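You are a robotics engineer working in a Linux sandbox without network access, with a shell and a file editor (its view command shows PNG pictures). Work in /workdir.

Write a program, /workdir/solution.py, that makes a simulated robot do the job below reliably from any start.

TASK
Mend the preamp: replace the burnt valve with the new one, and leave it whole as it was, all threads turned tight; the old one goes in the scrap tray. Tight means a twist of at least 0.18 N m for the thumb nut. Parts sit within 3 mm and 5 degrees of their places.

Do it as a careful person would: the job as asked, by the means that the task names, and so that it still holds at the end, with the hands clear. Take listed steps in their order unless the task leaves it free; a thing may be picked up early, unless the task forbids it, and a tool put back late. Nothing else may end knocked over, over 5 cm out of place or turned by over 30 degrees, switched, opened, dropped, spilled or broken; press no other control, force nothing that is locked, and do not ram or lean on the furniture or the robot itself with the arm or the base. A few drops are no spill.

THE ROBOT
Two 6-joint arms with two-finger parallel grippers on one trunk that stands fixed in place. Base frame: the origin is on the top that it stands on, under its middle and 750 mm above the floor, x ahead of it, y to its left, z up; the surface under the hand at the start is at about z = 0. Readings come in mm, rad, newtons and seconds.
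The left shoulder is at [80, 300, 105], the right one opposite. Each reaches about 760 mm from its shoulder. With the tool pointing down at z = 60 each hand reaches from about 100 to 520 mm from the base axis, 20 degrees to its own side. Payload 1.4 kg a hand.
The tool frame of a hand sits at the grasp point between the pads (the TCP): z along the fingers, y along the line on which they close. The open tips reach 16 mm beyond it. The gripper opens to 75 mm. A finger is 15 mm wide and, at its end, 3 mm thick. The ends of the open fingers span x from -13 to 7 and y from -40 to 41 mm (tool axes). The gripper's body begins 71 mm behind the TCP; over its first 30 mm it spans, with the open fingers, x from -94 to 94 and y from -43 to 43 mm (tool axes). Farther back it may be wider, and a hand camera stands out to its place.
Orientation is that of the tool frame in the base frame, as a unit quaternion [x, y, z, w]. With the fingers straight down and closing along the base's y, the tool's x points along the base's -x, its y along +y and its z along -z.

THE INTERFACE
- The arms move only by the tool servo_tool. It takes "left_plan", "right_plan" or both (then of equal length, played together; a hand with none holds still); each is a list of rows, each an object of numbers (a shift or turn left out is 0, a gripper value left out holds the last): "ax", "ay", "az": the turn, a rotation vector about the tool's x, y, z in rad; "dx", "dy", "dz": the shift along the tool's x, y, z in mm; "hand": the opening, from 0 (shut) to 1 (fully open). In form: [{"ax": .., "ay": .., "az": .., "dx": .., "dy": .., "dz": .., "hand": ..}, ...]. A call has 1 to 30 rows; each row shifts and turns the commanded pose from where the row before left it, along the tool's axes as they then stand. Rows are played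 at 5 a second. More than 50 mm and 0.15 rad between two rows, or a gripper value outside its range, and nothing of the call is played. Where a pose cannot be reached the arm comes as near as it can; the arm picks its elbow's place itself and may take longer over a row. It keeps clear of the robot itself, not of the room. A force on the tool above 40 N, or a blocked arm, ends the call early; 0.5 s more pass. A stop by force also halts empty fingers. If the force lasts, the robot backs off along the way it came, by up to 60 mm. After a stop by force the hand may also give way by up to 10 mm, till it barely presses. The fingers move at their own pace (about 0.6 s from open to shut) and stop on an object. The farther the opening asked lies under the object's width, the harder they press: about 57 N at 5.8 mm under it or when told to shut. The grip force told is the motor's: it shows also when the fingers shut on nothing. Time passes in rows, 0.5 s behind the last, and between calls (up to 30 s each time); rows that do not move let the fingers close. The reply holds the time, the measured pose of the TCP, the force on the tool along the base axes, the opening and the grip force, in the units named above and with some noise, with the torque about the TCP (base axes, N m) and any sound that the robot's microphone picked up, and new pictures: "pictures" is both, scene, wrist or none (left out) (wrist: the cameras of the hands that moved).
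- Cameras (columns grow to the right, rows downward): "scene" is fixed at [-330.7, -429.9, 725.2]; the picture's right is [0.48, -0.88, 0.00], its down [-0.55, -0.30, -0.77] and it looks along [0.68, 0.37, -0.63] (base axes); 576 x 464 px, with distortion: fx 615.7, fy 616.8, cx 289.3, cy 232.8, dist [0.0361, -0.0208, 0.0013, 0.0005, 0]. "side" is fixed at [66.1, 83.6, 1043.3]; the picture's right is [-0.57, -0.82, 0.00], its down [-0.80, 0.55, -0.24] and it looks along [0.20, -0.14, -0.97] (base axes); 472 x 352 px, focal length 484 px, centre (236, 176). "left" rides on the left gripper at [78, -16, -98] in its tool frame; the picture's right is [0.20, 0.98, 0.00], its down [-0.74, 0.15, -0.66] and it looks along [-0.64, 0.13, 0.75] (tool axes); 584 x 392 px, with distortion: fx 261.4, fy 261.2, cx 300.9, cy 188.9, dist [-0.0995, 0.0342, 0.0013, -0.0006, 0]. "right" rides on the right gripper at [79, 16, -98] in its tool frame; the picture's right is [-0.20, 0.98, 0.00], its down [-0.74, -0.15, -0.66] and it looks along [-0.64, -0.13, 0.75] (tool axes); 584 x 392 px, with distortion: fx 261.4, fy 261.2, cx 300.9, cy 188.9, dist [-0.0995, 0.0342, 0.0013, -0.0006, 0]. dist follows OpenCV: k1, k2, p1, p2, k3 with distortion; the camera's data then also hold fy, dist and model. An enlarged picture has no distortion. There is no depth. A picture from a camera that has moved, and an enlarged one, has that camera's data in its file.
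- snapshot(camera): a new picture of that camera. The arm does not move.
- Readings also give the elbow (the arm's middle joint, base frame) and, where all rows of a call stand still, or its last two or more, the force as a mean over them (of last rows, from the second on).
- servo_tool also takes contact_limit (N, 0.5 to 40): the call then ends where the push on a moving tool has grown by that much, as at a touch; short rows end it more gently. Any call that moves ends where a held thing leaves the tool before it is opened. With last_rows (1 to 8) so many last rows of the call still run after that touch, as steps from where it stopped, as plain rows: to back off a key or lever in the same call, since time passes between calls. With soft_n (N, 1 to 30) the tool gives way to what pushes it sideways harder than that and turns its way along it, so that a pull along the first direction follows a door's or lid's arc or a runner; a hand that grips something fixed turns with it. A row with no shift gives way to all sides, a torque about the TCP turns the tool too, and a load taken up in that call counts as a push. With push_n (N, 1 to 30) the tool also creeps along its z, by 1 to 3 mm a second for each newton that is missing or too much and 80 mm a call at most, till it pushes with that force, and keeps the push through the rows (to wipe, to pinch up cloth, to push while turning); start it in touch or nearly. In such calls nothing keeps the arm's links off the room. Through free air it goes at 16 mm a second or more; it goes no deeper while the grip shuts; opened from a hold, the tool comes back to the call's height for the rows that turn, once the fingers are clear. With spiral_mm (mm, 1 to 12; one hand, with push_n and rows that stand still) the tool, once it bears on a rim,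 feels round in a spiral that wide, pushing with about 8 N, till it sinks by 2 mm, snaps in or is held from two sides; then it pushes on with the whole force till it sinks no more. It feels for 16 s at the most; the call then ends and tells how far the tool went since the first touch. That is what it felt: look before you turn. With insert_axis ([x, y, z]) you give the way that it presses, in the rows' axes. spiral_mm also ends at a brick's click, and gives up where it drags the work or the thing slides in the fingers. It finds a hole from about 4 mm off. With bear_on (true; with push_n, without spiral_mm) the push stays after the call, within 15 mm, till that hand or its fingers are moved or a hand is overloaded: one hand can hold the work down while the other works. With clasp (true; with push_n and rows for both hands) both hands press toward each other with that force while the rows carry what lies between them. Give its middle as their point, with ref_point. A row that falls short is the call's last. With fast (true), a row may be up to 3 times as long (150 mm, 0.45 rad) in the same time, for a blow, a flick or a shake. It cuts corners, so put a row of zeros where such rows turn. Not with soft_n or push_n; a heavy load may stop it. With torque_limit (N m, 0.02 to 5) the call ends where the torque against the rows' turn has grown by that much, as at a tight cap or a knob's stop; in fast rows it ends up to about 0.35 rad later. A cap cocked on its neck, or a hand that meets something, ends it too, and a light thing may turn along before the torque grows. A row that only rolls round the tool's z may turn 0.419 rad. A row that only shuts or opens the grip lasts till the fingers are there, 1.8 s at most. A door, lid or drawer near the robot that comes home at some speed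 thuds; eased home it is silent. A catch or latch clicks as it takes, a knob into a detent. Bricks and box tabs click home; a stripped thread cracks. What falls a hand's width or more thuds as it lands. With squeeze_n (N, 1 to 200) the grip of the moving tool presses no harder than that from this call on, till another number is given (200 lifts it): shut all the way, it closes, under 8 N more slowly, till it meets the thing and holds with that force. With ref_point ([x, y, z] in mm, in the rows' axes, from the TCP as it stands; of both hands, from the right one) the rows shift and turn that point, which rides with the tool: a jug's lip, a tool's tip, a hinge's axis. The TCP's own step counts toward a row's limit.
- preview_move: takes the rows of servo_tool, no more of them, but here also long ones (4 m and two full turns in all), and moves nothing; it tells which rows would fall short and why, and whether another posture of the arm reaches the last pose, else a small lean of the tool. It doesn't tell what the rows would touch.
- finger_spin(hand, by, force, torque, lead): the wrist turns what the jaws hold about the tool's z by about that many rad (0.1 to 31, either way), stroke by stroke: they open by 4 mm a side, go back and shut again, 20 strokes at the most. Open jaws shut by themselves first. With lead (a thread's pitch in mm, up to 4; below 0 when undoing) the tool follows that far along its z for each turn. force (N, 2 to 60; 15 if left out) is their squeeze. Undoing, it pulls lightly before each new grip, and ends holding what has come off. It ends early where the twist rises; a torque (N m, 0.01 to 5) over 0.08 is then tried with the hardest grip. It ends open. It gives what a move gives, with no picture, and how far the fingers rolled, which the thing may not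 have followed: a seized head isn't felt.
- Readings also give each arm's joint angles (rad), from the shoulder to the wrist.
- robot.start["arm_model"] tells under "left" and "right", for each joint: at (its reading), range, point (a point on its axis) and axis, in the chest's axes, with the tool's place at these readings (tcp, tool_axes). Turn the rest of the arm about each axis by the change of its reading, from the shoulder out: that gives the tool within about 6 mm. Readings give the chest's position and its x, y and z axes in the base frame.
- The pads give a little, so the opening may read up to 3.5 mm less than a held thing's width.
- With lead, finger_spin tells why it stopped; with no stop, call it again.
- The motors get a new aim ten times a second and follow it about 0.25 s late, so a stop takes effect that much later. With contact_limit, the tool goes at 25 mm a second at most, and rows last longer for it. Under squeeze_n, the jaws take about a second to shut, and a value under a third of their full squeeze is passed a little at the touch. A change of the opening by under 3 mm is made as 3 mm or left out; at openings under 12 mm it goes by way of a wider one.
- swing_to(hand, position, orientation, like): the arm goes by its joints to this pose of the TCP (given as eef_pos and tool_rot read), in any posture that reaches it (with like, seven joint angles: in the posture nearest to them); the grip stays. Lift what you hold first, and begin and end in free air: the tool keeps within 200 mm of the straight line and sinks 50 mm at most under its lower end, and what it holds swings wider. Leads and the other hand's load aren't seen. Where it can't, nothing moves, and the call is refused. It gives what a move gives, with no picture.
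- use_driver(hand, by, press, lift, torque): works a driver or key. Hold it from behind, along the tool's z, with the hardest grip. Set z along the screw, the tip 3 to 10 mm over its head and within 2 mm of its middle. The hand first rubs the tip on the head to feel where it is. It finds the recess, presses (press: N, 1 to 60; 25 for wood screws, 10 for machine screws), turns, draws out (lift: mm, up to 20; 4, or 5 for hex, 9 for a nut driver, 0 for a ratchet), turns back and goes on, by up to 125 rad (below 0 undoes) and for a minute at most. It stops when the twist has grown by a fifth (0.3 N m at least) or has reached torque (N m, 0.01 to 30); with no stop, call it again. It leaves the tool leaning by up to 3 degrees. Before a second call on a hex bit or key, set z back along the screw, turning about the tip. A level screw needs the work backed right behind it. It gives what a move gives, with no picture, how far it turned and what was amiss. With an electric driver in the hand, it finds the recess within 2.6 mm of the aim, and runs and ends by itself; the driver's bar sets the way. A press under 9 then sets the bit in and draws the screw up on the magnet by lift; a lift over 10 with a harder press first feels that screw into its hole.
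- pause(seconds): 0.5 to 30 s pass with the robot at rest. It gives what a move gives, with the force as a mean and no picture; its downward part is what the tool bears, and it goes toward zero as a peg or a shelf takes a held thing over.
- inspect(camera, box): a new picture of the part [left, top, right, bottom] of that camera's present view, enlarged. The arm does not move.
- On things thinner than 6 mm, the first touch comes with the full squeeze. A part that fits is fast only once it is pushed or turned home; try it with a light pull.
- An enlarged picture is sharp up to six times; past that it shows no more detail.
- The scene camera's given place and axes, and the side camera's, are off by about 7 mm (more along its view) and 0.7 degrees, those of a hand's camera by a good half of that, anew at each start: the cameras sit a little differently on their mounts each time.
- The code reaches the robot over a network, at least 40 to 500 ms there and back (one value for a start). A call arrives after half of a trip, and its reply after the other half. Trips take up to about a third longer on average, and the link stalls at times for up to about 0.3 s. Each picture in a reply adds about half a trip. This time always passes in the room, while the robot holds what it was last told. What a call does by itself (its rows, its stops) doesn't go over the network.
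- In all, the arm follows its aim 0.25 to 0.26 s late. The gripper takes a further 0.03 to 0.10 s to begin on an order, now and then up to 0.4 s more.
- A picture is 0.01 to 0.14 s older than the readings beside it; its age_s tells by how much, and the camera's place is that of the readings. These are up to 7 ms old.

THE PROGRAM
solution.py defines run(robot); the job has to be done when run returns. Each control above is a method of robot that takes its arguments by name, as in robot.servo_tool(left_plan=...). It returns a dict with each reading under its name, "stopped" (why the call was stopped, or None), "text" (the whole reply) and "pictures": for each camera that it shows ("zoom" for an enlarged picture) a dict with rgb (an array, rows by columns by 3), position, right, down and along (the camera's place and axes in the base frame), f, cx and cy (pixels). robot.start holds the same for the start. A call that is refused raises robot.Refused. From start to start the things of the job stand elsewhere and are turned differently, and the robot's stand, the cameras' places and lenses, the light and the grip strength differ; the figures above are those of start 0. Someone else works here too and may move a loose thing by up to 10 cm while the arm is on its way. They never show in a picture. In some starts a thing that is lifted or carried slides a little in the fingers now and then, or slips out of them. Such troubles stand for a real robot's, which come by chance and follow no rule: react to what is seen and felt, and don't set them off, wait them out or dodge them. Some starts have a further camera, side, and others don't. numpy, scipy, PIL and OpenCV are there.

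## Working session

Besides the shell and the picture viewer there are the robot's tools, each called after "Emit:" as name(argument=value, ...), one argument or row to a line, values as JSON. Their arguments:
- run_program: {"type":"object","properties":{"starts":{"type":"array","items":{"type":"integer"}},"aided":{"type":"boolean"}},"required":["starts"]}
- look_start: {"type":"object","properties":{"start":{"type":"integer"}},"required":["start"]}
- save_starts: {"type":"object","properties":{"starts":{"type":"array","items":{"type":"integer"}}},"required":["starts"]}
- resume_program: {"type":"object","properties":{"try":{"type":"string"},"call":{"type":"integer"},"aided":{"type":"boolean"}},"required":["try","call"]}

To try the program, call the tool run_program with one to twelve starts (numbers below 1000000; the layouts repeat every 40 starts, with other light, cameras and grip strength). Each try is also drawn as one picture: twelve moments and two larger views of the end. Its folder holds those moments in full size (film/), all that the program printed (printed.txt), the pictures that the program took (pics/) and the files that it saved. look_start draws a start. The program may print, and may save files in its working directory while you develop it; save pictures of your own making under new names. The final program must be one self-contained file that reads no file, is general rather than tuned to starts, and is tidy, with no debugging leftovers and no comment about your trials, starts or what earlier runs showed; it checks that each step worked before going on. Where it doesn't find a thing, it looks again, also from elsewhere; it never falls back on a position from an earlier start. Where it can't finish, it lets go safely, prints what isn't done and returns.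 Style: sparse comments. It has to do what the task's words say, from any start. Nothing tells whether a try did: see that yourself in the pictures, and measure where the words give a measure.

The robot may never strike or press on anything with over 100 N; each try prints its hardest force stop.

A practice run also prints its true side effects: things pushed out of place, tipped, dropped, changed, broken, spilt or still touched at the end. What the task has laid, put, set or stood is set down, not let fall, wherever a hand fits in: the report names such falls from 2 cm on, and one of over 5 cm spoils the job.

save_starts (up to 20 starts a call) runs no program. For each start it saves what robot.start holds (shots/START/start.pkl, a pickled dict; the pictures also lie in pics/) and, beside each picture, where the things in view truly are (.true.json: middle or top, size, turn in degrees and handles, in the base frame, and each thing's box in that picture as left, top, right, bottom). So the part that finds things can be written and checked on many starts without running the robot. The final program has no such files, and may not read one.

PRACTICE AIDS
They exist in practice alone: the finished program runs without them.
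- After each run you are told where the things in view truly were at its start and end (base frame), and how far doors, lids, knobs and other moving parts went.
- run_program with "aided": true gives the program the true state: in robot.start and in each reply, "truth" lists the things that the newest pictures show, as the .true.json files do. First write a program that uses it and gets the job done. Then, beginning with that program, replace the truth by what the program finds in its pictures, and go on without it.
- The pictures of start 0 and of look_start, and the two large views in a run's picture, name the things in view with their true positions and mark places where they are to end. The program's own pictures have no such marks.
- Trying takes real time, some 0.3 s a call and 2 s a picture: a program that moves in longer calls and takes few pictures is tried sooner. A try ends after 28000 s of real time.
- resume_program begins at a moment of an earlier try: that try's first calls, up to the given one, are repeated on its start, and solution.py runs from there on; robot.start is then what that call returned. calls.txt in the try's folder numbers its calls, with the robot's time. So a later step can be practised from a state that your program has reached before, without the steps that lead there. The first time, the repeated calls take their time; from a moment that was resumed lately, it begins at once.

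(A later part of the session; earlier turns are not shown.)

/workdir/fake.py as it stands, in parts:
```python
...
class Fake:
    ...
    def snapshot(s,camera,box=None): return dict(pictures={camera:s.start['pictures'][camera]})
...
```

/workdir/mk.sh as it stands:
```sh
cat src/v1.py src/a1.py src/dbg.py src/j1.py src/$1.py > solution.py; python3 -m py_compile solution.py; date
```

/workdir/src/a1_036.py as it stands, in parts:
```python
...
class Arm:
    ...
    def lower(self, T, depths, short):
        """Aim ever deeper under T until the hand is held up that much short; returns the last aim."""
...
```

```bash
cd /workdir && grep "^tighten" runs/03[12]_*/log.txt | cut -c1-200; echo; grep -c TRUTH runs/*/log.txt | grep -v ":0" | tail -30; grep -l "^tighten" runs/*/log.txt | head -20
```

```text
runs/031_start231/log.txt:tighten [0.   0.19 0.25 0.29 0.34 0.37]
runs/031_start231/log.txt:tighten [0.   0.22 0.39 0.41]
runs/031_start239/log.txt:tighten [0.   0.16 0.13 0.17 0.22 0.25 0.37 0.33]
runs/031_start239/log.txt:tighten [0.   0.05 0.17 0.34 0.22 0.25 0.48 0.34]
runs/031_start263/log.txt:tighten [0.   0.19 0.25 0.3  0.48 0.46]
runs/031_start263/log.txt:tighten [0.   0.21 0.3  0.43 0.32 0.3  0.28 0.18 0.2  0.27 0.29 0.44 0.45]
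runs/031_start275/log.txt:tighten [0.   0.2  0.23 0.25 0.28 0.46 0.28 0.22 0.2  0.13 0.27 0.41 0.44]
runs/031_start275/log.txt:tighten [0.   0.3  0.31 0.47 0.54]
runs/031_start298/log.txt:tighten [0.   0.4  0.38]
runs/031_start298/log.txt:tighten [0.   0.2  0.3  0.36 0.36]
runs/032_start103/log.txt:tighten [0.   0.22 0.35 0.39]
runs/032_start103/log.txt:tighten [0.   0.14 0.13 0.28 0.36 0.49]
runs/032_start107/log.txt:tighten [0.   0.33 0.3  0.31 0.34 0.34]
runs/032_start107/log.txt:tighten [0.   0.2  0.25 0.25 0.42 0.39]
runs/032_start111/log.txt:tighten [0.   0.17 0.38 0.26 0.32 0.32 0.51 0.46]
runs/032_start111/log.txt:tighten [0.   0.27 0.23 0.37 0.41]
runs/032_start116/log.txt:tighten [0.   0.23 0.22 0.21 0.36 0.28 0.35 0.43]
runs/032_start116/log.txt:tighten [0.   0.18 0.26 0.19 0.26 0.24 0.28 0.29 0.36 0.41]
runs/032_start250/log.txt:tighten [0.   0.26 0.32 0.48 0.43]
runs/032_start250/log.txt:tighten [0.   0.22 0.31 0.31 0.38 0.42]

runs/025_start103/log.txt:10
runs/025_start107/log.txt:6
runs/025_start111/log.txt:10
runs/025_start114/log.txt:16
runs/025_start116/log.txt:5
runs/025_start117/log.txt:7
runs/025_start119/log.txt:7
runs/025_start5/log.txt:4
runs/027_start101/log.txt:7
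runs/027_start107/log.txt:5
runs/027_start114/log.txt:11
runs/027_start120/log.txt:4
runs/027_start121/log.txt:9
runs/027_start5/log.txt:9
runs/029_start100/log.txt:3
runs/029_start103/log.txt:4
runs/029_start108/log.txt:5
runs/029_start113/log.txt:7
runs/029_start115/log.txt:2
runs/029_start118/log.txt:4
runs/031_start231/log.txt:3
runs/031_start250/log.txt:6
runs/031_start263/log.txt:9
runs/031_start275/log.txt:2
runs/031_start298/log.txt:2
runs/032_start107/log.txt:1
runs/032_start263/log.txt:7
runs/034_start263/log.txt:4
runs/035_start263/log.txt:8
runs/036_start263/log.txt:7
runs/016_start100/log.txt
runs/016_start101/log.txt
runs/016_start102/log.txt
runs/016_start103/log.txt
runs/016_start104/log.txt
runs/016_start105/log.txt
runs/016_start106/log.txt
runs/016_start107/log.txt
runs/016_start108/log.txt
runs/016_start109/log.txt
runs/016_start5/log.txt
runs/016_start8/log.txt
runs/019_start112/log.txt
runs/020_start122/log.txt
runs/022_start112/log.txt
runs/022_start116/log.txt
runs/022_start117/log.txt
runs/022_start118/log.txt
runs/022_start119/log.txt
runs/022_start120/log.txt
```

```bash
cd /workdir && cat > solution.py <<'EOF'
import numpy as np
def run(robot):
    def tru():
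        r=robot.snapshot(camera='right')
        return [(np.round(t['centre'],2).tolist(),t['yaw']) for t in r.get('truth',[]) if t['name']=='thumb nut']
    r=robot.snapshot(camera='right')
    print([t for t in r.get('truth',[]) if t['name']=='thumb nut'])
    r=robot.servo_tool(right_plan=[{'hand':0}],squeeze_n=200)
    print('shut',r['right_width'],r['right_ft_torque'],tru())
    for k in range(30):
        r=robot.servo_tool(right_plan=[{'az':0.06}])
        print(k,r['right_width'],r['right_ft_torque'][2],'j6 %.1f'%np.degrees(r['right_joint angles'][5]),tru(),r['stopped'] or '',[l for l in r['text'].split('\n') if 'sound' in l.lower() or 'crack' in l])
        if r['right_ft_torque'][2]>0.9: break
EOF
```

```text
(no output)
```

Emit:
resume_program(
  try="037_start409",
  call=475,
  aided=true,
)

```text
start 409: the program ran to its end; ended at 1063 s after 63 calls; force stops 0; side effects: cage nut is still touched; picture: runs/038_start409/film.png
truly, at the start (base frame, mm): preamp middle [303.0, -153.0, 64.0], turned -92.0 degrees; valve cage middle [304.0, -113.0, 75.0], turned -92.0 degrees; valve middle [305.0, -87.0, 73.0], turned -92.0 degrees; valve middle [314.0, 215.0, 42.0], turned -98.0 degrees; thumb nut middle [306.0, -52.0, 121.0], turned -92.0 degrees; thumb nut middle [303.0, -174.0, 121.0], turned -92.0 degrees; burnt valve middle [304.0, -139.0, 73.0], turned -92.0 degrees; scrap tray inside top [296.0, -372.0, 4.0], turned -89.0 degrees; green plug middle [452.0, 309.0, 7.0], turned -90.0 degrees; red lead middle [334.0, 329.0, 4.0]; green plug middle [452.0, 349.0, 7.0], turned -90.0 degrees; valve holder middle [314.0, 215.0, 10.0], turned -98.0 degrees; blue lead middle [334.0, 389.0, 4.0]; scrap tray middle [296.0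, -372.0, 15.0], turned -89.0 degrees; red plug middle [242.0, 309.0, 7.0], turned -90.0 degrees; green lead middle [545.0, 329.0, 4.0]
truly, at the end (base frame, mm): preamp middle [303.0, -153.0, 64.0], turned -92.0 degrees; valve cage middle [305.0, -113.0, 75.0], turned -91.0 degrees; valve middle [305.0, -87.0, 73.0], turned -92.0 degrees; valve middle [304.0, -139.0, 73.0], turned -92.0 degrees; thumb nut middle [306.0, -52.0, 121.0], turned -5.0 degrees; thumb nut middle [303.0, -174.0, 121.0], turned -97.0 degrees; burnt valve middle [300.0, -372.0, 19.0], turned 75.0 degrees; scrap tray inside top [296.0, -372.0, 4.0], turned -89.0 degrees; red plug middle [242.0, 349.0, 7.0], turned -90.0 degrees; blue plug middle [242.0, 369.0, 7.0], turned -90.0 degrees; red plug middle [242.0, 309.0, 7.0], turned -90.0 degrees; blue plug middle [242.0, 409.0, 7.0], turned -90.0 degrees; red lead middle [334.0, 329.0, 4.0]; blue lead middle [334.0, 389.0, 4.0]; yellow plug middle [242.0, 429.0, 7.0], turned -90.0 degrees; yellow lead middle [334.0, 449.0, 4.0]
61 j6 88.6 [([306.0, -52.0, 121.0], -5.0), ([303.0, -174.0, 121.0], -87.0)]  []
3 25.4 0.58 j6 88.6 [([306.0, -52.0, 121.0], -5.0), ([303.0, -174.0, 121.0], -89.0)]  []
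4 25.7 0.62 j6 88.7 [([306.0, -52.0, 121.0], -5.0), ([303.0, -174.0, 121.0], -91.0)]  []
5 25.7 0.53 j6 88.7 [([306.0, -52.0, 121.0], -5.0), ([303.0, -174.0, 121.0], -92.0)]  []
6 25.9 0.45 j6 88.7 [([306.0, -52.0, 121.0], -5.0), ([303.0, -174.0, 121.0], -92.0)]  []
7 25.9 0.32 j6 88.8 [([306.0, -52.0, 121.0], -5.0), ([303.0, -174.0, 121.0], -92.0)]  []
8 25.9 0.31 j6 88.8 [([306.0, -52.0, 121.0], -5.0), ([303.0, -174.0, 121.0], -92.0)]  []
9 25.7 0.21 j6 88.9 [([306.0, -52.0, 121.0], -5.0), ([303.0, -174.0, 121.0], -92.0)]  []
10 25.2 0.2 j6 89.0 [([306.0, -52.0, 121.0], -5.0), ([303.0, -174.0, 121.0], -92.0)]  []
11 25.2 0.3 j6 89.0 [([306.0, -52.0, 121.0], -5.0), ([303.0, -174.0, 121.0], -93.0)]  []
12 25.2 0.49 j6 89.0 [([306.0, -52.0, 121.0], -5.0), ([303.0, -174.0, 121.0], -93.0)]  []
13 25.4 0.56 j6 89.0 [([306.0, -52.0, 121.0], -5.0), ([303.0, -174.0, 121.0], -93.0)]  []
14 25.4 0.58 j6 89.0 [([306.0, -52.0, 121.0], -5.0), ([303.0, -174.0, 121.0], -94.0)]  []
15 25.7 0.59 j6 89.1 [([306.0, -52.0, 121.0], -5.0), ([303.0, -174.0, 121.0], -94.0)]  []
16 25.9 0.47 j6 89.0 [([306.0, -52.0, 121.0], -5.0), ([303.0, -174.0, 121.0], -95.0)]  []
17 25.9 0.41 j6 89.1 [([306.0, -52.0, 121.0], -5.0), ([303.0, -174.0, 121.0], -95.0)]  []
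18 25.7 0.27 j6 89.1 [([306.0, -52.0, 121.0], -5.0), ([303.0, -174.0, 121.0], -95.0)]  []
19 25.4 0.2 j6 88.9 [([306.0, -52.0, 121.0], -5.0), ([303.0, -174.0, 121.0], -95.0)]  []
20 25.2 0.28 j6 89.0 [([306.0, -52.0, 121.0], -5.0), ([303.0, -174.0, 121.0], -95.0)]  []
21 25.2 0.41 j6 89.1 [([306.0, -52.0, 121.0], -5.0), ([303.0, -174.0, 121.0], -95.0)]  []
22 25.2 0.67 j6 89.1 [([306.0, -52.0, 121.0], -5.0), ([303.0, -174.0, 121.0], -95.0)]  []
23 25.4 0.62 j6 89.1 [([306.0, -52.0, 121.0], -5.0), ([303.0, -174.0, 121.0], -96.0)]  []
24 25.7 0.54 j6 89.0 [([306.0, -52.0, 121.0], -5.0), ([303.0, -174.0, 121.0], -96.0)]  []
25 25.9 0.56 j6 89.0 [([306.0, -52.0, 121.0], -5.0), ([303.0, -174.0, 121.0], -97.0)]  []
26 25.9 0.41 j6 88.9 [([306.0, -52.0, 121.0], -5.0), ([303.0, -174.0, 121.0], -97.0)]  []
27 25.7 0.33 j6 88.9 [([306.0, -52.0, 121.0], -5.0), ([303.0, -174.0, 121.0], -97.0)]  []
28 25.4 0.22 j6 89.2 [([306.0, -52.0, 121.0], -5.0), ([303.0, -174.0, 121.0], -97.0)]  []
29 25.2 0.28 j6 89.1 [([306.0, -52.0, 121.0], -5.0), ([303.0, -174.0, 121.0], -97.0)]  []
```

```bash
cd /workdir && cat runs/038_start409/printed.txt | head -8 | cut -c1-600; sed -n 330,400p runs/037_start409/calls.txt | paste - - - - 
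```

```text
[{'name': 'thumb nut', 'centre': [306.0, -52.0, 121.0], 'size': [27.0, 27.0, 15.0], 'yaw': -5.0, 'tilt': 0, 'foot_top_z': [114.0, 129.0]}, {'name': 'thumb nut', 'centre': [303.0, -174.0, 121.0], 'size': [27.0, 27.0, 15.0], 'yaw': -82.0, 'tilt': 0, 'foot_top_z': [114.0, 129.0]}]
shut 25.2 [0.11, -0.26, 0.06] [([306.0, -52.0, 121.0], -5.0), ([303.0, -174.0, 121.0], -82.0)]
0 25.2 0.28 j6 88.6 [([306.0, -52.0, 121.0], -5.0), ([303.0, -174.0, 121.0], -83.0)]  []
1 25.4 0.42 j6 88.6 [([306.0, -52.0, 121.0], -5.0), ([303.0, -174.0, 121.0], -85.0)]  []
2 25.4 0.61 j6 88.6 [([306.0, -52.0, 121.0], -5.0), ([303.0, -174.0, 121.0], -87.0)]  []
3 25.4 0.58 j6 88.6 [([306.0, -52.0, 121.0], -5.0), ([303.0, -174.0, 121.0], -89.0)]  []
4 25.7 0.62 j6 88.7 [([306.0, -52.0, 121.0], -5.0), ([303.0, -174.0, 121.0], -91.0)]  []
5 25.7 0.53 j6 88.7 [([306.0, -52.0, 121.0], -5.0), ([303.0, -174.0, 121.0], -92.0)]  []
330 683.0 s snapshot	331 684.6 s servo_tool	332 688.2 s servo_tool	333 689.1 s servo_tool
334 692.6 s servo_tool	335 692.9 s snapshot	336 694.4 s servo_tool	337 698.0 s servo_tool
338 698.9 s servo_tool	339 702.4 s servo_tool	340 702.6 s snapshot	341 704.2 s servo_tool
342 707.8 s servo_tool	343 708.8 s servo_tool	344 712.6 s servo_tool	345 712.8 s snapshot
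346 715.4 s servo_tool	347 719.0 s servo_tool	348 719.9 s servo_tool	349 723.6 s servo_tool
350 723.8 s snapshot	351 726.3 s servo_tool	352 729.9 s servo_tool	353 730.8 s servo_tool
354 734.4 s servo_tool	355 734.6 s snapshot	356 736.7 s servo_tool	357 740.2 s servo_tool
358 741.1 s servo_tool	359 744.7 s servo_tool	360 744.9 s snapshot	361 747.0 s servo_tool
362 754.3 s servo_tool	363 756.5 s servo_tool	364 757.5 s servo_tool	365 761.0 s servo_tool
366 761.2 s snapshot	367 763.3 s servo_tool	368 770.3 s servo_tool	369 772.2 s servo_tool
370 773.1 s servo_tool	371 776.4 s servo_tool	372 776.6 s snapshot	373 778.7 s servo_tool
374 779.8 s servo_tool	375 780.7 s servo_tool	376 781.6 s servo_tool	377 782.5 s servo_tool
378 783.5 s servo_tool	379 784.4 s servo_tool	380 785.3 s servo_tool	381 786.5 s servo_tool
382 788.2 s servo_tool	383 788.4 s snapshot	384 793.6 s servo_tool	385 793.9 s snapshot
386 795.0 s servo_tool	387 796.8 s servo_tool	388 797.0 s snapshot	389 801.0 s servo_tool
390 802.5 s servo_tool	391 802.8 s inspect	392 805.4 s servo_tool	393 809.2 s servo_tool
394 809.5 s snapshot	395 810.4 s inspect	396 810.7 s inspect	397 812.1 s servo_tool
398 813.6 s servo_tool	399 813.9 s snapshot	400 815.4 s inspect	
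```

```bash
cd /workdir && cat > solution.py <<'EOF'
import numpy as np
def run(robot):
    def tru():
        r=robot.snapshot(camera='right')
        return [t['yaw'] for t in r.get('truth',[]) if t['name']=='thumb nut']
    r=robot.servo_tool(right_plan=[{'hand':0}],squeeze_n=200)
    print('shut',r['right_width'],r['right_ft_torque'],tru())
    for k in range(26):
        r=robot.servo_tool(right_plan=[{'az':0.07}])
        print(k,r['right_width'],r['right_ft_torque'][2],'%.1f'%np.degrees(r['right_joint angles'][6 if len(r['right_joint angles'])>6 else 5]),tru(),r['stopped'] or '')
        if r['right_ft_torque'][2]>0.9: break
EOF
```

```text
(no output)
```

Emit:
resume_program(
  try="037_start409",
  call=381,
  aided=true,
)

```text
start 409: the program ran to its end; ended at 821 s after 54 calls; force stops 0; side effects: cage nut is still touched; picture: runs/039_start409/film.png
truly, at the start (base frame, mm): preamp middle [303.0, -153.0, 64.0], turned -92.0 degrees; valve cage middle [304.0, -113.0, 75.0], turned -92.0 degrees; valve middle [305.0, -87.0, 73.0], turned -92.0 degrees; valve middle [314.0, 215.0, 42.0], turned -98.0 degrees; thumb nut middle [306.0, -52.0, 121.0], turned -92.0 degrees; thumb nut middle [303.0, -174.0, 121.0], turned -92.0 degrees; burnt valve middle [304.0, -139.0, 73.0], turned -92.0 degrees; scrap tray inside top [296.0, -372.0, 4.0], turned -89.0 degrees; green plug middle [452.0, 309.0, 7.0], turned -90.0 degrees; red lead middle [334.0, 329.0, 4.0]; green plug middle [452.0, 349.0, 7.0], turned -90.0 degrees; valve holder middle [314.0, 215.0, 10.0], turned -98.0 degrees; blue lead middle [334.0, 389.0, 4.0]; scrap tray middle [296.0, -372.0, 15.0], turned -89.0 degrees; red plug middle [242.0, 309.0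, 7.0], turned -90.0 degrees; green lead middle [545.0, 329.0, 4.0]
truly, at the end (base frame, mm): preamp middle [303.0, -153.0, 64.0], turned -92.0 degrees; valve cage middle [305.0, -113.0, 75.0], turned -91.0 degrees; valve middle [305.0, -87.0, 73.0], turned -92.0 degrees; valve middle [304.0, -139.0, 73.0], turned -92.0 degrees; thumb nut middle [306.0, -52.0, 121.0], turned -18.0 degrees; thumb nut middle [138.0, -107.0, 8.0], turned -120.0 degrees; burnt valve middle [300.0, -372.0, 19.0], turned 75.0 degrees; scrap tray inside top [296.0, -372.0, 4.0], turned -89.0 degrees; red plug middle [242.0, 349.0, 7.0], turned -90.0 degrees; blue plug middle [242.0, 369.0, 7.0], turned -90.0 degrees; red plug middle [242.0, 309.0, 7.0], turned -90.0 degrees; blue plug middle [242.0, 409.0, 7.0], turned -90.0 degrees; red lead middle [334.0, 329.0, 4.0]; blue lead middle [334.0, 389.0, 4.0]; yellow plug middle [242.0, 429.0, 7.0], turned -90.0 degrees; yellow lead middle [334.0, 449.0, 4.0]
shut 25.9 [0.36, -0.23, 0.11] [-5.0, -120.0]
0 25.9 0.26 -90.2 [-5.0, -120.0] 
1 25.7 0.24 -86.1 [-5.0, -120.0] 
2 25.4 0.16 -81.8 [-5.0, -120.0] 
3 25.2 0.29 -78.5 [-5.0, -120.0] 
4 25.2 0.4 -75.4 [-7.0, -120.0] 
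5 25.2 0.48 -71.8 [-9.0, -120.0] 
6 25.4 0.61 -68.0 [-12.0, -120.0] 
7 25.4 0.56 -64.9 [-14.0, -120.0] 
8 25.7 0.67 -61.1 [-16.0, -120.0] 
9 25.7 0.5 -57.3 [-16.0, -120.0] 
10 25.9 0.44 -52.8 [-17.0, -120.0] 
11 25.9 0.37 -48.8 [-17.0, -120.0] 
12 25.2 0.18 -44.1 [-17.0, -120.0] 
13 25.2 0.3 -40.8 [-17.0, -120.0] 
14 25.0 0.38 -38.0 [-17.0, -120.0] 
15 25.2 0.45 -35.1 [-17.0, -120.0] 
16 25.2 0.5 -31.3 [-18.0, -120.0] 
17 24.7 0.06 -25.9 [-18.0, -120.0] 
18 24.0 0.18 -21.9 [-18.0, -120.0] 
19 23.8 0.21 -19.1 [-18.0, -120.0] 
20 23.5 0.39 -16.2 [-18.0, -120.0] 
21 0.0 0.07 -10.6 [-18.0, -120.0] stopped in row 1 (right hand): the held thing left the tool; the commanded pose is now the measured one
22 0.0 0.04 -7.5 [-18.0, -120.0] 
23 0.0 0.02 -3.8 [-18.0, -120.0] 
24 0.0 0.07 -0.4 [-18.0, -120.0] 
25 0.0 0.03 3.3 [-18.0, -120.0]
```

```bash
cd /workdir && cp src/sol_037.py solution.py && ls runs/037_start419/pics | wc -l; ls runs/037_start419/pics | tail -30; sed -n 330,806p runs/037_start419/calls.txt | awk '{printf "%s:%d%s ", $1, $2, ($4=="servo_tool"?"":substr($4,1,2))} END {print ""}' | fold -w 220
```

```text
444
787_right.json
787_right.png
788_right.json
788_right.png
791_right.json
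791_right.png
796_right.json
796_right.png
809_right.json
809_right.png
815_right.json
815_right.png
816_right.json
816_right.png
819_right.json
819_right.png
824_right.json
824_right.png
838_right.json
838_right.png
843_right.json
843_right.png
844_right.json
844_right.png
847_right.json
847_right.png
853_right.json
853_right.png
865_right.json
865_right.png
330:708 331:711 332:712 333:714 334:718 335:720 336:720sn 337:721 338:723 339:723sn 340:727 341:730 342:731 343:732 344:736 345:739 346:739sn 347:740 348:742 349:742sn 350:745 351:749 352:750 353:751 354:755 355:757 356:
757sn 357:759 358:760 359:761sn 360:764 361:767 362:768 363:769 364:773 365:776 366:776sn 367:777 368:779 369:779sn 370:783 371:784 372:784in 373:787 374:795 375:795in 376:797 377:799 378:800 379:801 380:803 381:803sn 38
2:808 383:808sn 384:813in 385:817 386:817sn 387:819 388:820 389:821 390:822 391:826 392:829 393:829sn 394:830 395:832 396:832sn 397:836 398:839 399:842 400:843 401:843in 402:846 403:852 404:852in 405:854 406:856 407:857 
408:858 409:860 410:860sn 411:865 412:865sn 413:870in 414:875 415:875sn 416:876 417:878 418:879 419:880 420:884 421:886 422:886sn 423:888 424:890 425:890sn 426:893 427:897 428:898 429:898in 430:900 431:906 432:906in 433:
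908 434:910 435:911 436:912 437:914 438:914sn 439:919 440:919sn 441:923in 442:928 443:928sn 444:929 445:931 446:931sn 447:934 448:937 449:940 450:944 451:945 452:945in 453:948 454:951 455:952sn 456:953in 457:953in 458:95
4 459:956 460:956sn 461:961in 462:963 463:966 464:966sn 465:972in 466:973 467:976 468:976sn 469:982in 470:984 471:985 472:991 473:993 474:994 475:995 476:999 477:999sn 478:1001 479:1004 480:1005 481:1009 482:1009sn 483:1
016 484:1019 485:1020 486:1024 487:1024sn 488:1030 489:1034 490:1035 491:1038 492:1039sn 493:1046 494:1049 495:1050 496:1054 497:1054sn 498:1061 499:1065 500:1066 501:1069 502:1070sn 503:1076 504:1080 505:1081 506:1084 5
07:1085sn 508:1086 509:1090 510:1091 511:1094 512:1094sn 513:1096 514:1100 515:1100 516:1104 517:1104sn 518:1106 519:1109 520:1110 521:1114 522:1114sn 523:1116 524:1120 525:1120 526:1124 527:1124sn 528:1132 529:1133 530:
1134 531:1135 532:1136 533:1137 534:1138 535:1139 536:1140 537:1141 538:1142 539:1142 540:1144 541:1145 542:1146sn 543:1152 544:1152sn 545:1153 546:1154 547:1155sn 548:1158 549:1161 550:1164 551:1166 552:1166in 553:1168 
554:1172 555:1173sn 556:1179in 557:1180in 558:1181 559:1182 560:1182sn 561:1189in 562:1190 563:1193 564:1196 565:1197sn 566:1203in 567:1205 568:1209 569:1210 570:1217 571:1218 572:1220 573:1221 574:1224 575:1224sn 576:12
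32 577:1236 578:1237 579:1240 580:1241sn 581:1255 582:1259 583:1260 584:1263 585:1264sn 586:1271 587:1275 588:1276 589:1279 590:1279sn 591:1287 592:1291 593:1292 594:1295 595:1296sn 596:1304 597:1307 598:1308 599:1312 60
0:1312sn 601:1320 602:1324 603:1325 604:1328 605:1328sn 606:1336 607:1340 608:1341 609:1345 610:1345sn 611:1353 612:1357 613:1358 614:1361 615:1361sn 616:1370 617:1373 618:1374 619:1378 620:1378sn 621:1393 622:1397 623:1
398 624:1401 625:1401sn 626:1418 627:1420 628:1421 629:1422 630:1423 631:1424 632:1424 633:1425 634:1426 635:1427 636:1429 637:1430 638:1431sn 639:1439 640:1440 641:1441 642:1443 643:1443sn 644:1451sn 645:1460 646:1461 6
47:1462sn 648:1470 649:1472 650:1473 651:1474 652:1474sn 653:1483 654:1484 655:1485 656:1486 657:1487 658:1488 659:1489 660:1489 661:1490 662:1491 663:1492 664:1494 665:1494sn 666:1502 667:1504 668:1505 669:1507 670:1507
sn 671:1516sn 672:1525 673:1526 674:1527sn 675:1535 676:1536 677:1537 678:1539 679:1539sn 680:1548 681:1549 682:1550 683:1551 684:1552 685:1553 686:1554 687:1555 688:1556 689:1557 690:1558 691:1559 692:1560 693:1561sn 69
4:1569 695:1570 696:1571 697:1573 698:1574sn 699:1583sn 700:1592 701:1593 702:1594sn 703:1602 704:1603 705:1604 706:1606 707:1606sn 708:1622 709:1623 710:1624 711:1625 712:1626 713:1627 714:1628 715:1629 716:1630 717:163
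1 718:1632 719:1633 720:1635 721:1635sn 722:1643 723:1644 724:1646 725:1648 726:1648sn 727:1656sn 728:1665 729:1666 730:1666sn 731:1682 732:1683 733:1684 734:1686 735:1686sn 736:1694 737:1695 738:1696 739:1697 740:1698 7
41:1699 742:1700 743:1700 744:1701 745:1702 746:1704 747:1705 748:1706sn 749:1714 750:1715 751:1716 752:1718 753:1718sn 754:1727sn 755:1736 756:1737 757:1737sn 758:1745 759:1747 760:1748 761:1749 762:1749sn 763:1758 764:
1760 765:1761 766:1762 767:1763 768:1764 769:1765 770:1766 771:1767 772:1768 773:1769 774:1770 775:1772 776:1772sn 777:1780 778:1781 779:1782 780:1785 781:1785sn 782:1793sn 783:1802 784:1803 785:1804sn 786:1813 787:1814 
788:1815 789:1817 790:1817sn 791:1826 792:1827 793:1828 794:1829 795:1830 796:1831 797:1832 798:1833 799:1834 800:1835 801:1837 802:1837sn 803:1845 804:1846 805:1848 806:1853 
```

```bash
cd /workdir && ls runs/037_start419/pics/*.png | sed 's/.*\///' | tr '\n' ' ' | fold -w 200 | tail -5; python3 - <<'EOF'
import cv2,numpy as np,glob
fs=sorted(glob.glob('runs/037_start419/pics/*_right.png'))
sel=[fs[-k] for k in (1,2,3,4,5,6)]
print(sel)
im=[cv2.imread(f) for f in sel]
cv2.imwrite('v/a.png',np.vstack([np.hstack(im[:3]),np.hstack(im[3:])]))
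EOF
```

```text
ht.png 555_right.png 560_right.png 565_right.png 571_right.png 576_right.png 581_right.png 596_right.png 598_right.png 601_right.png 607_zoom.png 610_right.png 611_zoom.png 612_zoom.png 615_right.png 
616_zoom.png 620_right.png 621_zoom.png 630_right.png 636_right.png 641_right.png 646_right.png 651_right.png 657_right.png 662_right.png 667_right.png 672_right.png 678_right.png 683_right.png 696_ri
ght.png 701_right.png 702_right.png 706_right.png 711_right.png 724_right.png 729_right.png 730_right.png 733_right.png 739_right.png 753_right.png 758_right.png 759_right.png 762_right.png 767_right.
png 782_right.png 787_right.png 788_right.png 791_right.png 796_right.png 809_right.png 815_right.png 816_right.png 819_right.png 824_right.png 838_right.png 843_right.png 844_right.png 847_right.png 
853_right.png 865_right.png ['runs/037_start419/pics/865_right.png', 'runs/037_start419/pics/853_right.png', 'runs/037_start419/pics/847_right.png', 'runs/037_start419/pics/844_right.png', 'runs/037_start419/pics/843_right.png', 'runs/037_start419/pics/838_right.png']
```

View /workdir/v/a.png

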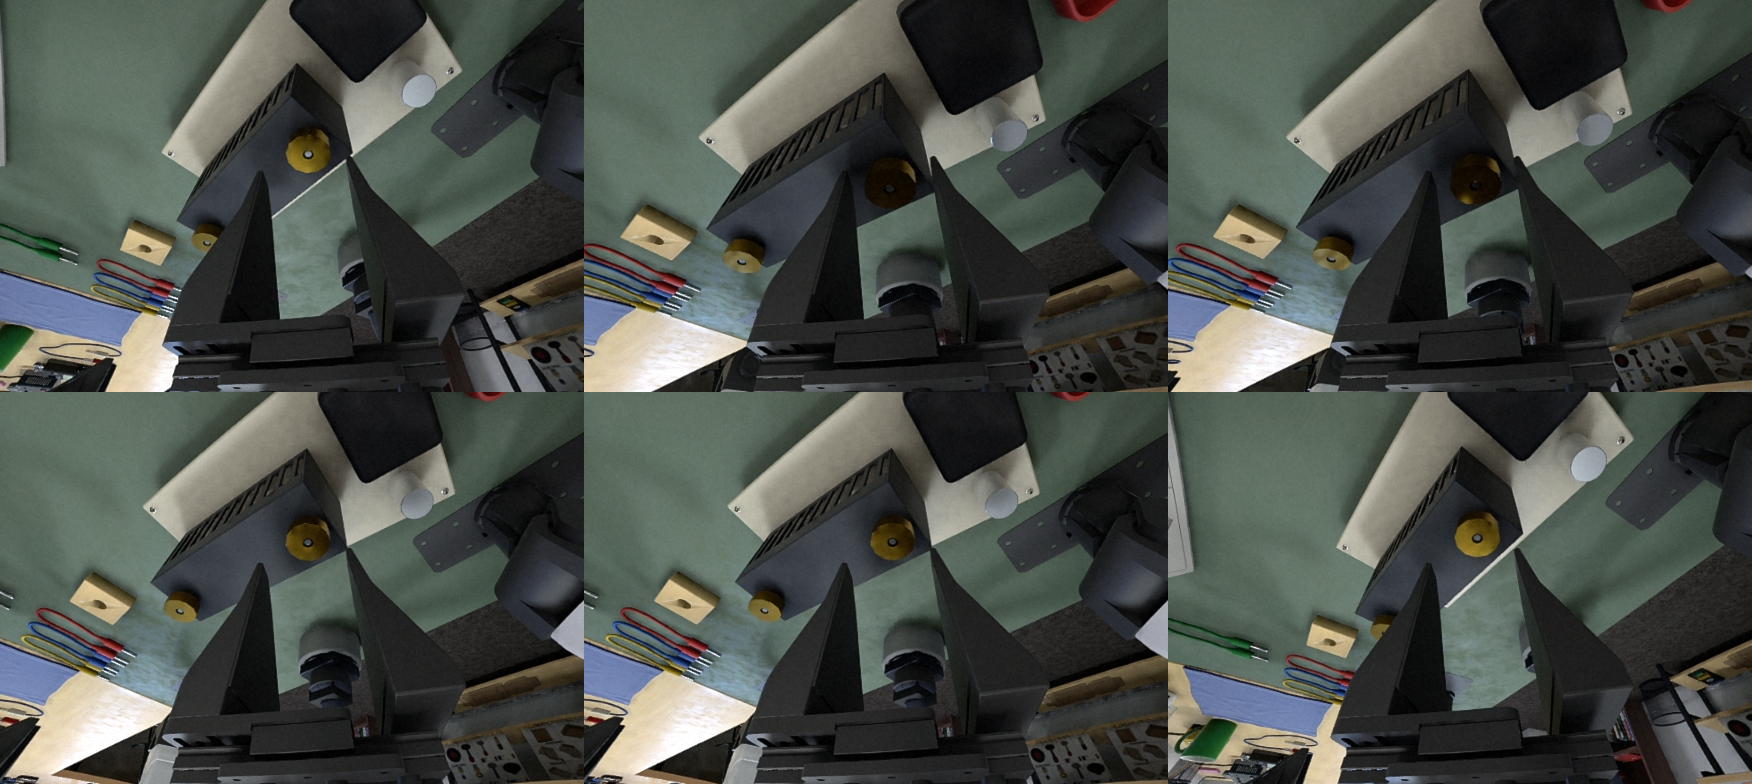

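```bash
cd /workdir && sh mk.sh e7
```

```text
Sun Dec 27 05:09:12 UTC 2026
```

Emit:
run_program(
  starts=[419],
)

```text
start 419: the program ran to its end; ended at 996 s after 475 calls; force stops 0; side effects: none; picture: runs/040_start419/film.png
truly, at the start (base frame, mm): preamp middle [233.0, -145.0, 64.0], turned -100.0 degrees; valve cage middle [239.0, -105.0, 75.0], turned -100.0 degrees; valve middle [244.0, -80.0, 73.0], turned -100.0 degrees; valve middle [310.0, 188.0, 42.0], turned -93.0 degrees; thumb nut middle [250.0, -45.0, 121.0], turned -100.0 degrees; thumb nut middle [229.0, -166.0, 121.0], turned -100.0 degrees; burnt valve middle [235.0, -131.0, 73.0], turned -100.0 degrees; green plug middle [452.0, 309.0, 7.0], turned -90.0 degrees; red lead middle [334.0, 329.0, 4.0]; green plug middle [452.0, 349.0, 7.0], turned -90.0 degrees; blue lead middle [334.0, 389.0, 4.0]; valve holder middle [310.0, 188.0, 10.0], turned -93.0 degrees; red plug middle [242.0, 309.0, 7.0], turned -90.0 degrees; scrap tray middle [261.0, -364.0, 15.0], turned -89.0 degrees; green lead middle [545.0, 329.0, 4.0]; red plug middle [242.0, 349.0, 7.0], turned -90.0 degrees
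truly, at the end (base frame, mm): preamp middle [232.0, -145.0, 64.0], turned -100.0 degrees; valve cage middle [240.0, -106.0, 75.0], turned -100.0 degrees; valve middle [244.0, -80.0, 73.0], turned -100.0 degrees; valve middle [235.0, -131.0, 73.0], turned -99.0 degrees; thumb nut middle [250.0, -45.0, 121.0], turned -94.0 degrees; thumb nut middle [229.0, -165.0, 121.0], turned -122.0 degrees; burnt valve middle [264.0, -363.0, 19.0], turned 76.0 degrees; scrap tray inside top [261.0, -364.0, 4.0], turned -89.0 degrees; red plug middle [242.0, 349.0, 7.0], turned -90.0 degrees; scrap tray middle [261.0, -364.0, 15.0], turned -89.0 degrees; blue plug middle [242.0, 369.0, 7.0], turned -90.0 degrees; red plug middle [242.0, 309.0, 7.0], turned -90.0 degrees; red lead middle [334.0, 329.0, 4.0]; blue plug middle [242.0, 409.0, 7.0], turned -90.0 degrees; blue lead middle [334.0, 389.0, 4.0]; yellow plug middle [242.0, 429.0, 7.0], turned -90.0 degrees
The preamp is mended.
```

```bash
cd /workdir && cat hl.sh sg.sh ov.py; grep -n "CHECK\|TROUBLE\|poor" runs/040_start419/log.txt | cut -c1-120 | tr '\n' ';' | cut -c1-2500; echo; sh hl.sh 040_start419 plugged tight0 170 "^see|^measure|^poor|^scan|cage ends|^stroke" | tail -90
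```

```text
# hl.sh run fromCheck toCheck : high-level lines only
awk -v a="CHECK $2" -v b="CHECK $3" '$0~a{f=1} $0~b{f=0} f' runs/$1/log.txt | grep -E "^(${5:-DROP|SLIP|TROUBLE|identify|seek|choose|spot|  TRUTH|stripe|in hand|see (valve |new|thumb|cage)|poor|Trace})" | sed -E "s/ off \[.*//; s/ tool in it.*//; s/  +/ /g; s/\('(preamp|valve cage|scrap tray|valve holder)'[^)]*\),? ?//g; s/\.0\b//g" | cut -c1-${4:-150}
# sg.sh run fromCheck toCheck [width]
awk -v a="CHECK $2" -v b="CHECK $3" '$0~a{f=1} $0~b{f=0} f' runs/$1/log.txt | grep -v -E '^(  File|    |Traceback|<run_path>|$)' | sed -E "s/\['stops so far: [0-9]+'\]//; s/ rt [0-9]+//; s/ lag \[[^]]*\]//; s/ off \[.*//; s/  +/ /g" | cut -c1-${4:-150}
"""ov.py cols scale run:idx,idx run:idx ... -> v/a.png with the logged fits drawn"""
from dv import *
ims=[];cols=int(sys.argv[1]);sc=float(sys.argv[2])
for a in sys.argv[3:]:
    r,ids=a.split(':');L=load(r)
    for i in ids.split(','):
        e=L[int(i)];pic=getpic(e);im=cv2.resize(((pic.rgb[:,:,::-1]/255)**.7*255).astype(np.uint8),None,fx=sc,fy=sc,interpolation=cv2.INTER_CUBIC if sc>1 else cv2.INTER_AREA)
        for n,(T,rows) in e.get('fits',{}).items():
            if rows is not None: im=draw(pic,lambda eye:rows,T,sc,im)
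        cv2.putText(im,f"{r[4:]}:{int(i)%len(L)}",(5,16),0,.5,(0,255,255),1);ims.append(im)
cv2.imwrite('v/a.png',mont(ims,cols))
1:CHECK start call 0;20:CHECK nut0 call 11;114:CHECK nut1 call 64;205:CHECK cage call 116;239:CHECK open call 137;279:CHECK laid call 163;371:CHECK plugged call 214;441:CHECK caged call 253;637:CHECK tight1 call 365;826:CHECK tight0 call 474;

seek preamp right 63 0.95 244 [ 243.63 -142.17 -0. ] -99.98036933619849
see preamp right 65 1.00 40 [ 244.22 -141.41 0. ] -99.93
see preamp right 67 1.00 45 [ 244.64 -141.44 -0. ] -100.11
see preamp right 69 1.00 45 [ 244.58 -142.45 -0. ] -100.18
see preamp right 71 0.98 44 [ 241.12 -145.47 -0. ] -99.71
see preamp right 72 1.00 78 [ 243.79 -142.27 0. ] -100.12
measure cage 72 1.00 88 [-38.31 0.72 36.41] [0.16 0.03 0.15]
cage ends [0.39 0.44]
see thumb nut right 73 0.95 61 [119.14 -61.29 3.29] 75.79
see thumb nut right 74 0.86 55 [118.89 -61.39 2.88] 75.79
see preamp right 76 0.89 182 [ 244.61 -141.6 0. ] -99.75
see preamp right 79 0.91 187 [ 244.85 -141.89 0. ] -99.77
see preamp right 81 0.92 191 [ 244.6 -141.68 0. ] -99.71
see preamp right 83 0.91 185 [ 244.26 -141.75 -0. ] -99.71
see preamp right 85 0.92 188 [ 244.56 -141.87 0. ] -99.73
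see preamp right 87 0.90 178 [ 244.13 -140.89 0. ] -99.32
measure thumb nut 87 0.88 57 [-100.3 -0.08 119.29] [-0.31 0.6 -0. ]
stroke 4.7 [-98.29 1.23 137.5 ] False
see preamp right 88 0.90 154 [ 244.7 -142.05 0. ] -99.51
measure thumb nut 88 0.80 52 [-100.37 -0.09 118.54] [-0.21 0.58 -0. ]
stroke 4 [-99.68 -0.79 136.63] False
see preamp right 89 0.91 168 [ 243.98 -141.56 0. ] -99.33
measure thumb nut 89 0.78 51 [-100.41 -0.07 118.13] [-0.3 0.4 -0. ]
stroke 3.6 [-98.69 1.95 135.4 ] False
see preamp right 90 0.92 153 [ 244.32 -141.48 0. ] -99.43
measure thumb nut 90 0.77 50 [-100.32 -0.15 117.49] [-0.25 0.57 -0. ]
stroke 2.9 [-99.71 0.11 136.2 ] False
see preamp right 91 0.91 169 [ 244.85 -141.67 0. ] -99.42
measure thumb nut 91 0.69 45 [-100.44 -0.17 116.91] [-0.1 0.43 0. ]
stroke 2.4 [-99.67 0.5 134.29] False
see preamp right 92 0.90 153 [ 244.68 -140.54 0. ] -99.31
measure thumb nut 92 0.71 46 [-100.37 -0.14 116.37] [-0.2 0.36 -0. ]
stroke 1.8 [-98.59 -0.06 133.85] False
see preamp right 93 0.92 155 [ 243.98 -141.59 0. ] -99.21
measure thumb nut 93 0.74 48 [-100.37 -0.08 115.85] [-0.28 0.53 -0. ]
stroke 1.3 [-100.14 0.21 134.06] False
see preamp right 94 0.89 147 [ 244.41 -141.21 0. ] -99.40
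measure thumb nut 94 0.68 44 [-100.5 -0.13 115.26] [-0.18 0.41 -0. ]
stroke 0.7 [-99.45 -0.53 134.71] False
see preamp right 95 0.91 155 [ 244.65 -142.58 -0. ] -99.63
measure thumb nut 95 0.71 46 [-100.43 -0.09 114.61] [-0.19 0.39 -0. ]
stroke 0.1 [-99.86 -0.34 132.79] False
see preamp right 96 0.90 156 [ 244.11 -142.38 0. ] -99.48
measure thumb nut 96 0.71 46 [-100.44 -0.14 114.05] [-0.21 0.43 -0. ]
stroke 0 [-99.05 -0.69 131.63] True
see preamp right 97 0.91 158 [ 244.28 -142.52 -0. ] -99.40
measure thumb nut 97 0.78 51 [-100.39 -0.08 113.6 ] [-0.25 0.48 -0. ]
see preamp right 98 0.91 134 [ 242.89 -141.71 0. ] -99.34
measure thumb nut 98 0.78 50 [-100.6 -0.11 113.04] [-0.04 0.32 -0. ]
see thumb nut right 99 0.94 60 [ 103.92 -107.82 3.11] 46.93
see thumb nut right 100 0.91 59 [ 103.92 -106.98 2.47] 46.93
see preamp right 102 0.90 366 [ 244.5 -143. -0. ] -99.52
see preamp right 105 0.91 359 [ 243.65 -144.47 0. ] -99.69
see preamp right 107 0.89 351 [ 243.44 -142.33 -0. ] -99.42
see preamp right 109 0.90 356 [ 243.59 -144.14 -0. ] -99.64
see preamp right 111 0.86 338 [ 243.71 -142.4 0. ] -99.51
see preamp right 113 0.91 346 [ 242.89 -143.48 0. ] -99.27
measure thumb nut 113 0.92 60 [ 21.09 0.26 119.06] [-0.39 0.35 -0. ]
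stroke 4.5 [ 22.15 -0.17 138.13] False
see preamp right 114 0.90 342 [ 243.36 -142.82 0. ] -99.22
measure thumb nut 114 0.91 59 [ 21.33 0.06 118.15] [-0.3 0.57 -0. ]
stroke 3.6 [ 22.04 -0.09 134.7 ] False
see preamp right 115 0.91 343 [ 243.69 -142.48 -0. ] -99.35
measure thumb nut 115 0.85 55 [ 21.28 0.09 117.61] [-0.32 0.57 -0. ]
stroke 3.1 [ 22.48 -1.01 136.2 ] False
see preamp right 116 0.92 350 [ 242.97 -143.05 -0. ] -99.23
measure thumb nut 116 0.91 59 [ 21.31 0.08 117.07] [-0.31 0.49 -0. ]
stroke 2.5 [ 21.57 -0.63 134.54] False
see preamp right 117 0.89 337 [ 242.84 -143.35 -0. ] -99.26
measure thumb nut 117 0.94 61 [ 21.14 0.17 116.61] [-0.33 0.39 -0. ]
stroke 2.1 [ 21.98 0.1 134.19] False
see preamp right 118 0.89 339 [ 242.8 -142.7 -0. ] -99.14
measure thumb nut 118 0.89 58 [ 21.3 0.12 115.96] [-0.32 0.55 -0. ]
stroke 1.4 [ 22.4 0.32 132.21] False
see preamp right 119 0.89 340 [ 242.98 -143.27 0. ] -99.28
measure thumb nut 119 0.82 53 [ 21.24 0.11 115.53] [-0.27 0.53 -0. ]
stroke 1 [ 21.18 -1.25 131.72] False
see preamp right 120 0.92 351 [ 243.06 -142.74 -0. ] -99.25
measure thumb nut 120 0.82 53 [ 21.32 0.03 114.98] [-0.29 0.51 -0. ]
stroke 0.4 [ 21.84 -0.19 130.75] False
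see preamp right 121 0.90 346 [ 242.8 -142.7 0. ] -99.20
measure thumb nut 121 0.85 55 [ 21.34 0.08 114.35] [-0.25 0.58 -0. ]
stroke 0 [ 22.08 -0.26 130.61] False
see preamp right 122 0.89 337 [ 242.89 -143.96 -0. ] -99.32
measure thumb nut 122 0.77 50 [ 21.03 0.22 114.22] [-0.25 0.3 -0. ]
stroke 0 [ 21.65 0.9 131.82] True
see preamp right 123 0.90 343 [ 242.67 -142.46 0. ] -99.16
measure thumb nut 123 0.85 55 [ 21.37 0.04 113.23] [-0.27 0.57 -0. ]
see preamp right 124 0.91 359 [ 243.56 -142.64 -0. ] -99.27
measure thumb nut 124 0.86 55 [ 21.35 0.01 113.1 ] [-0.27 0.58 -0. ]
```

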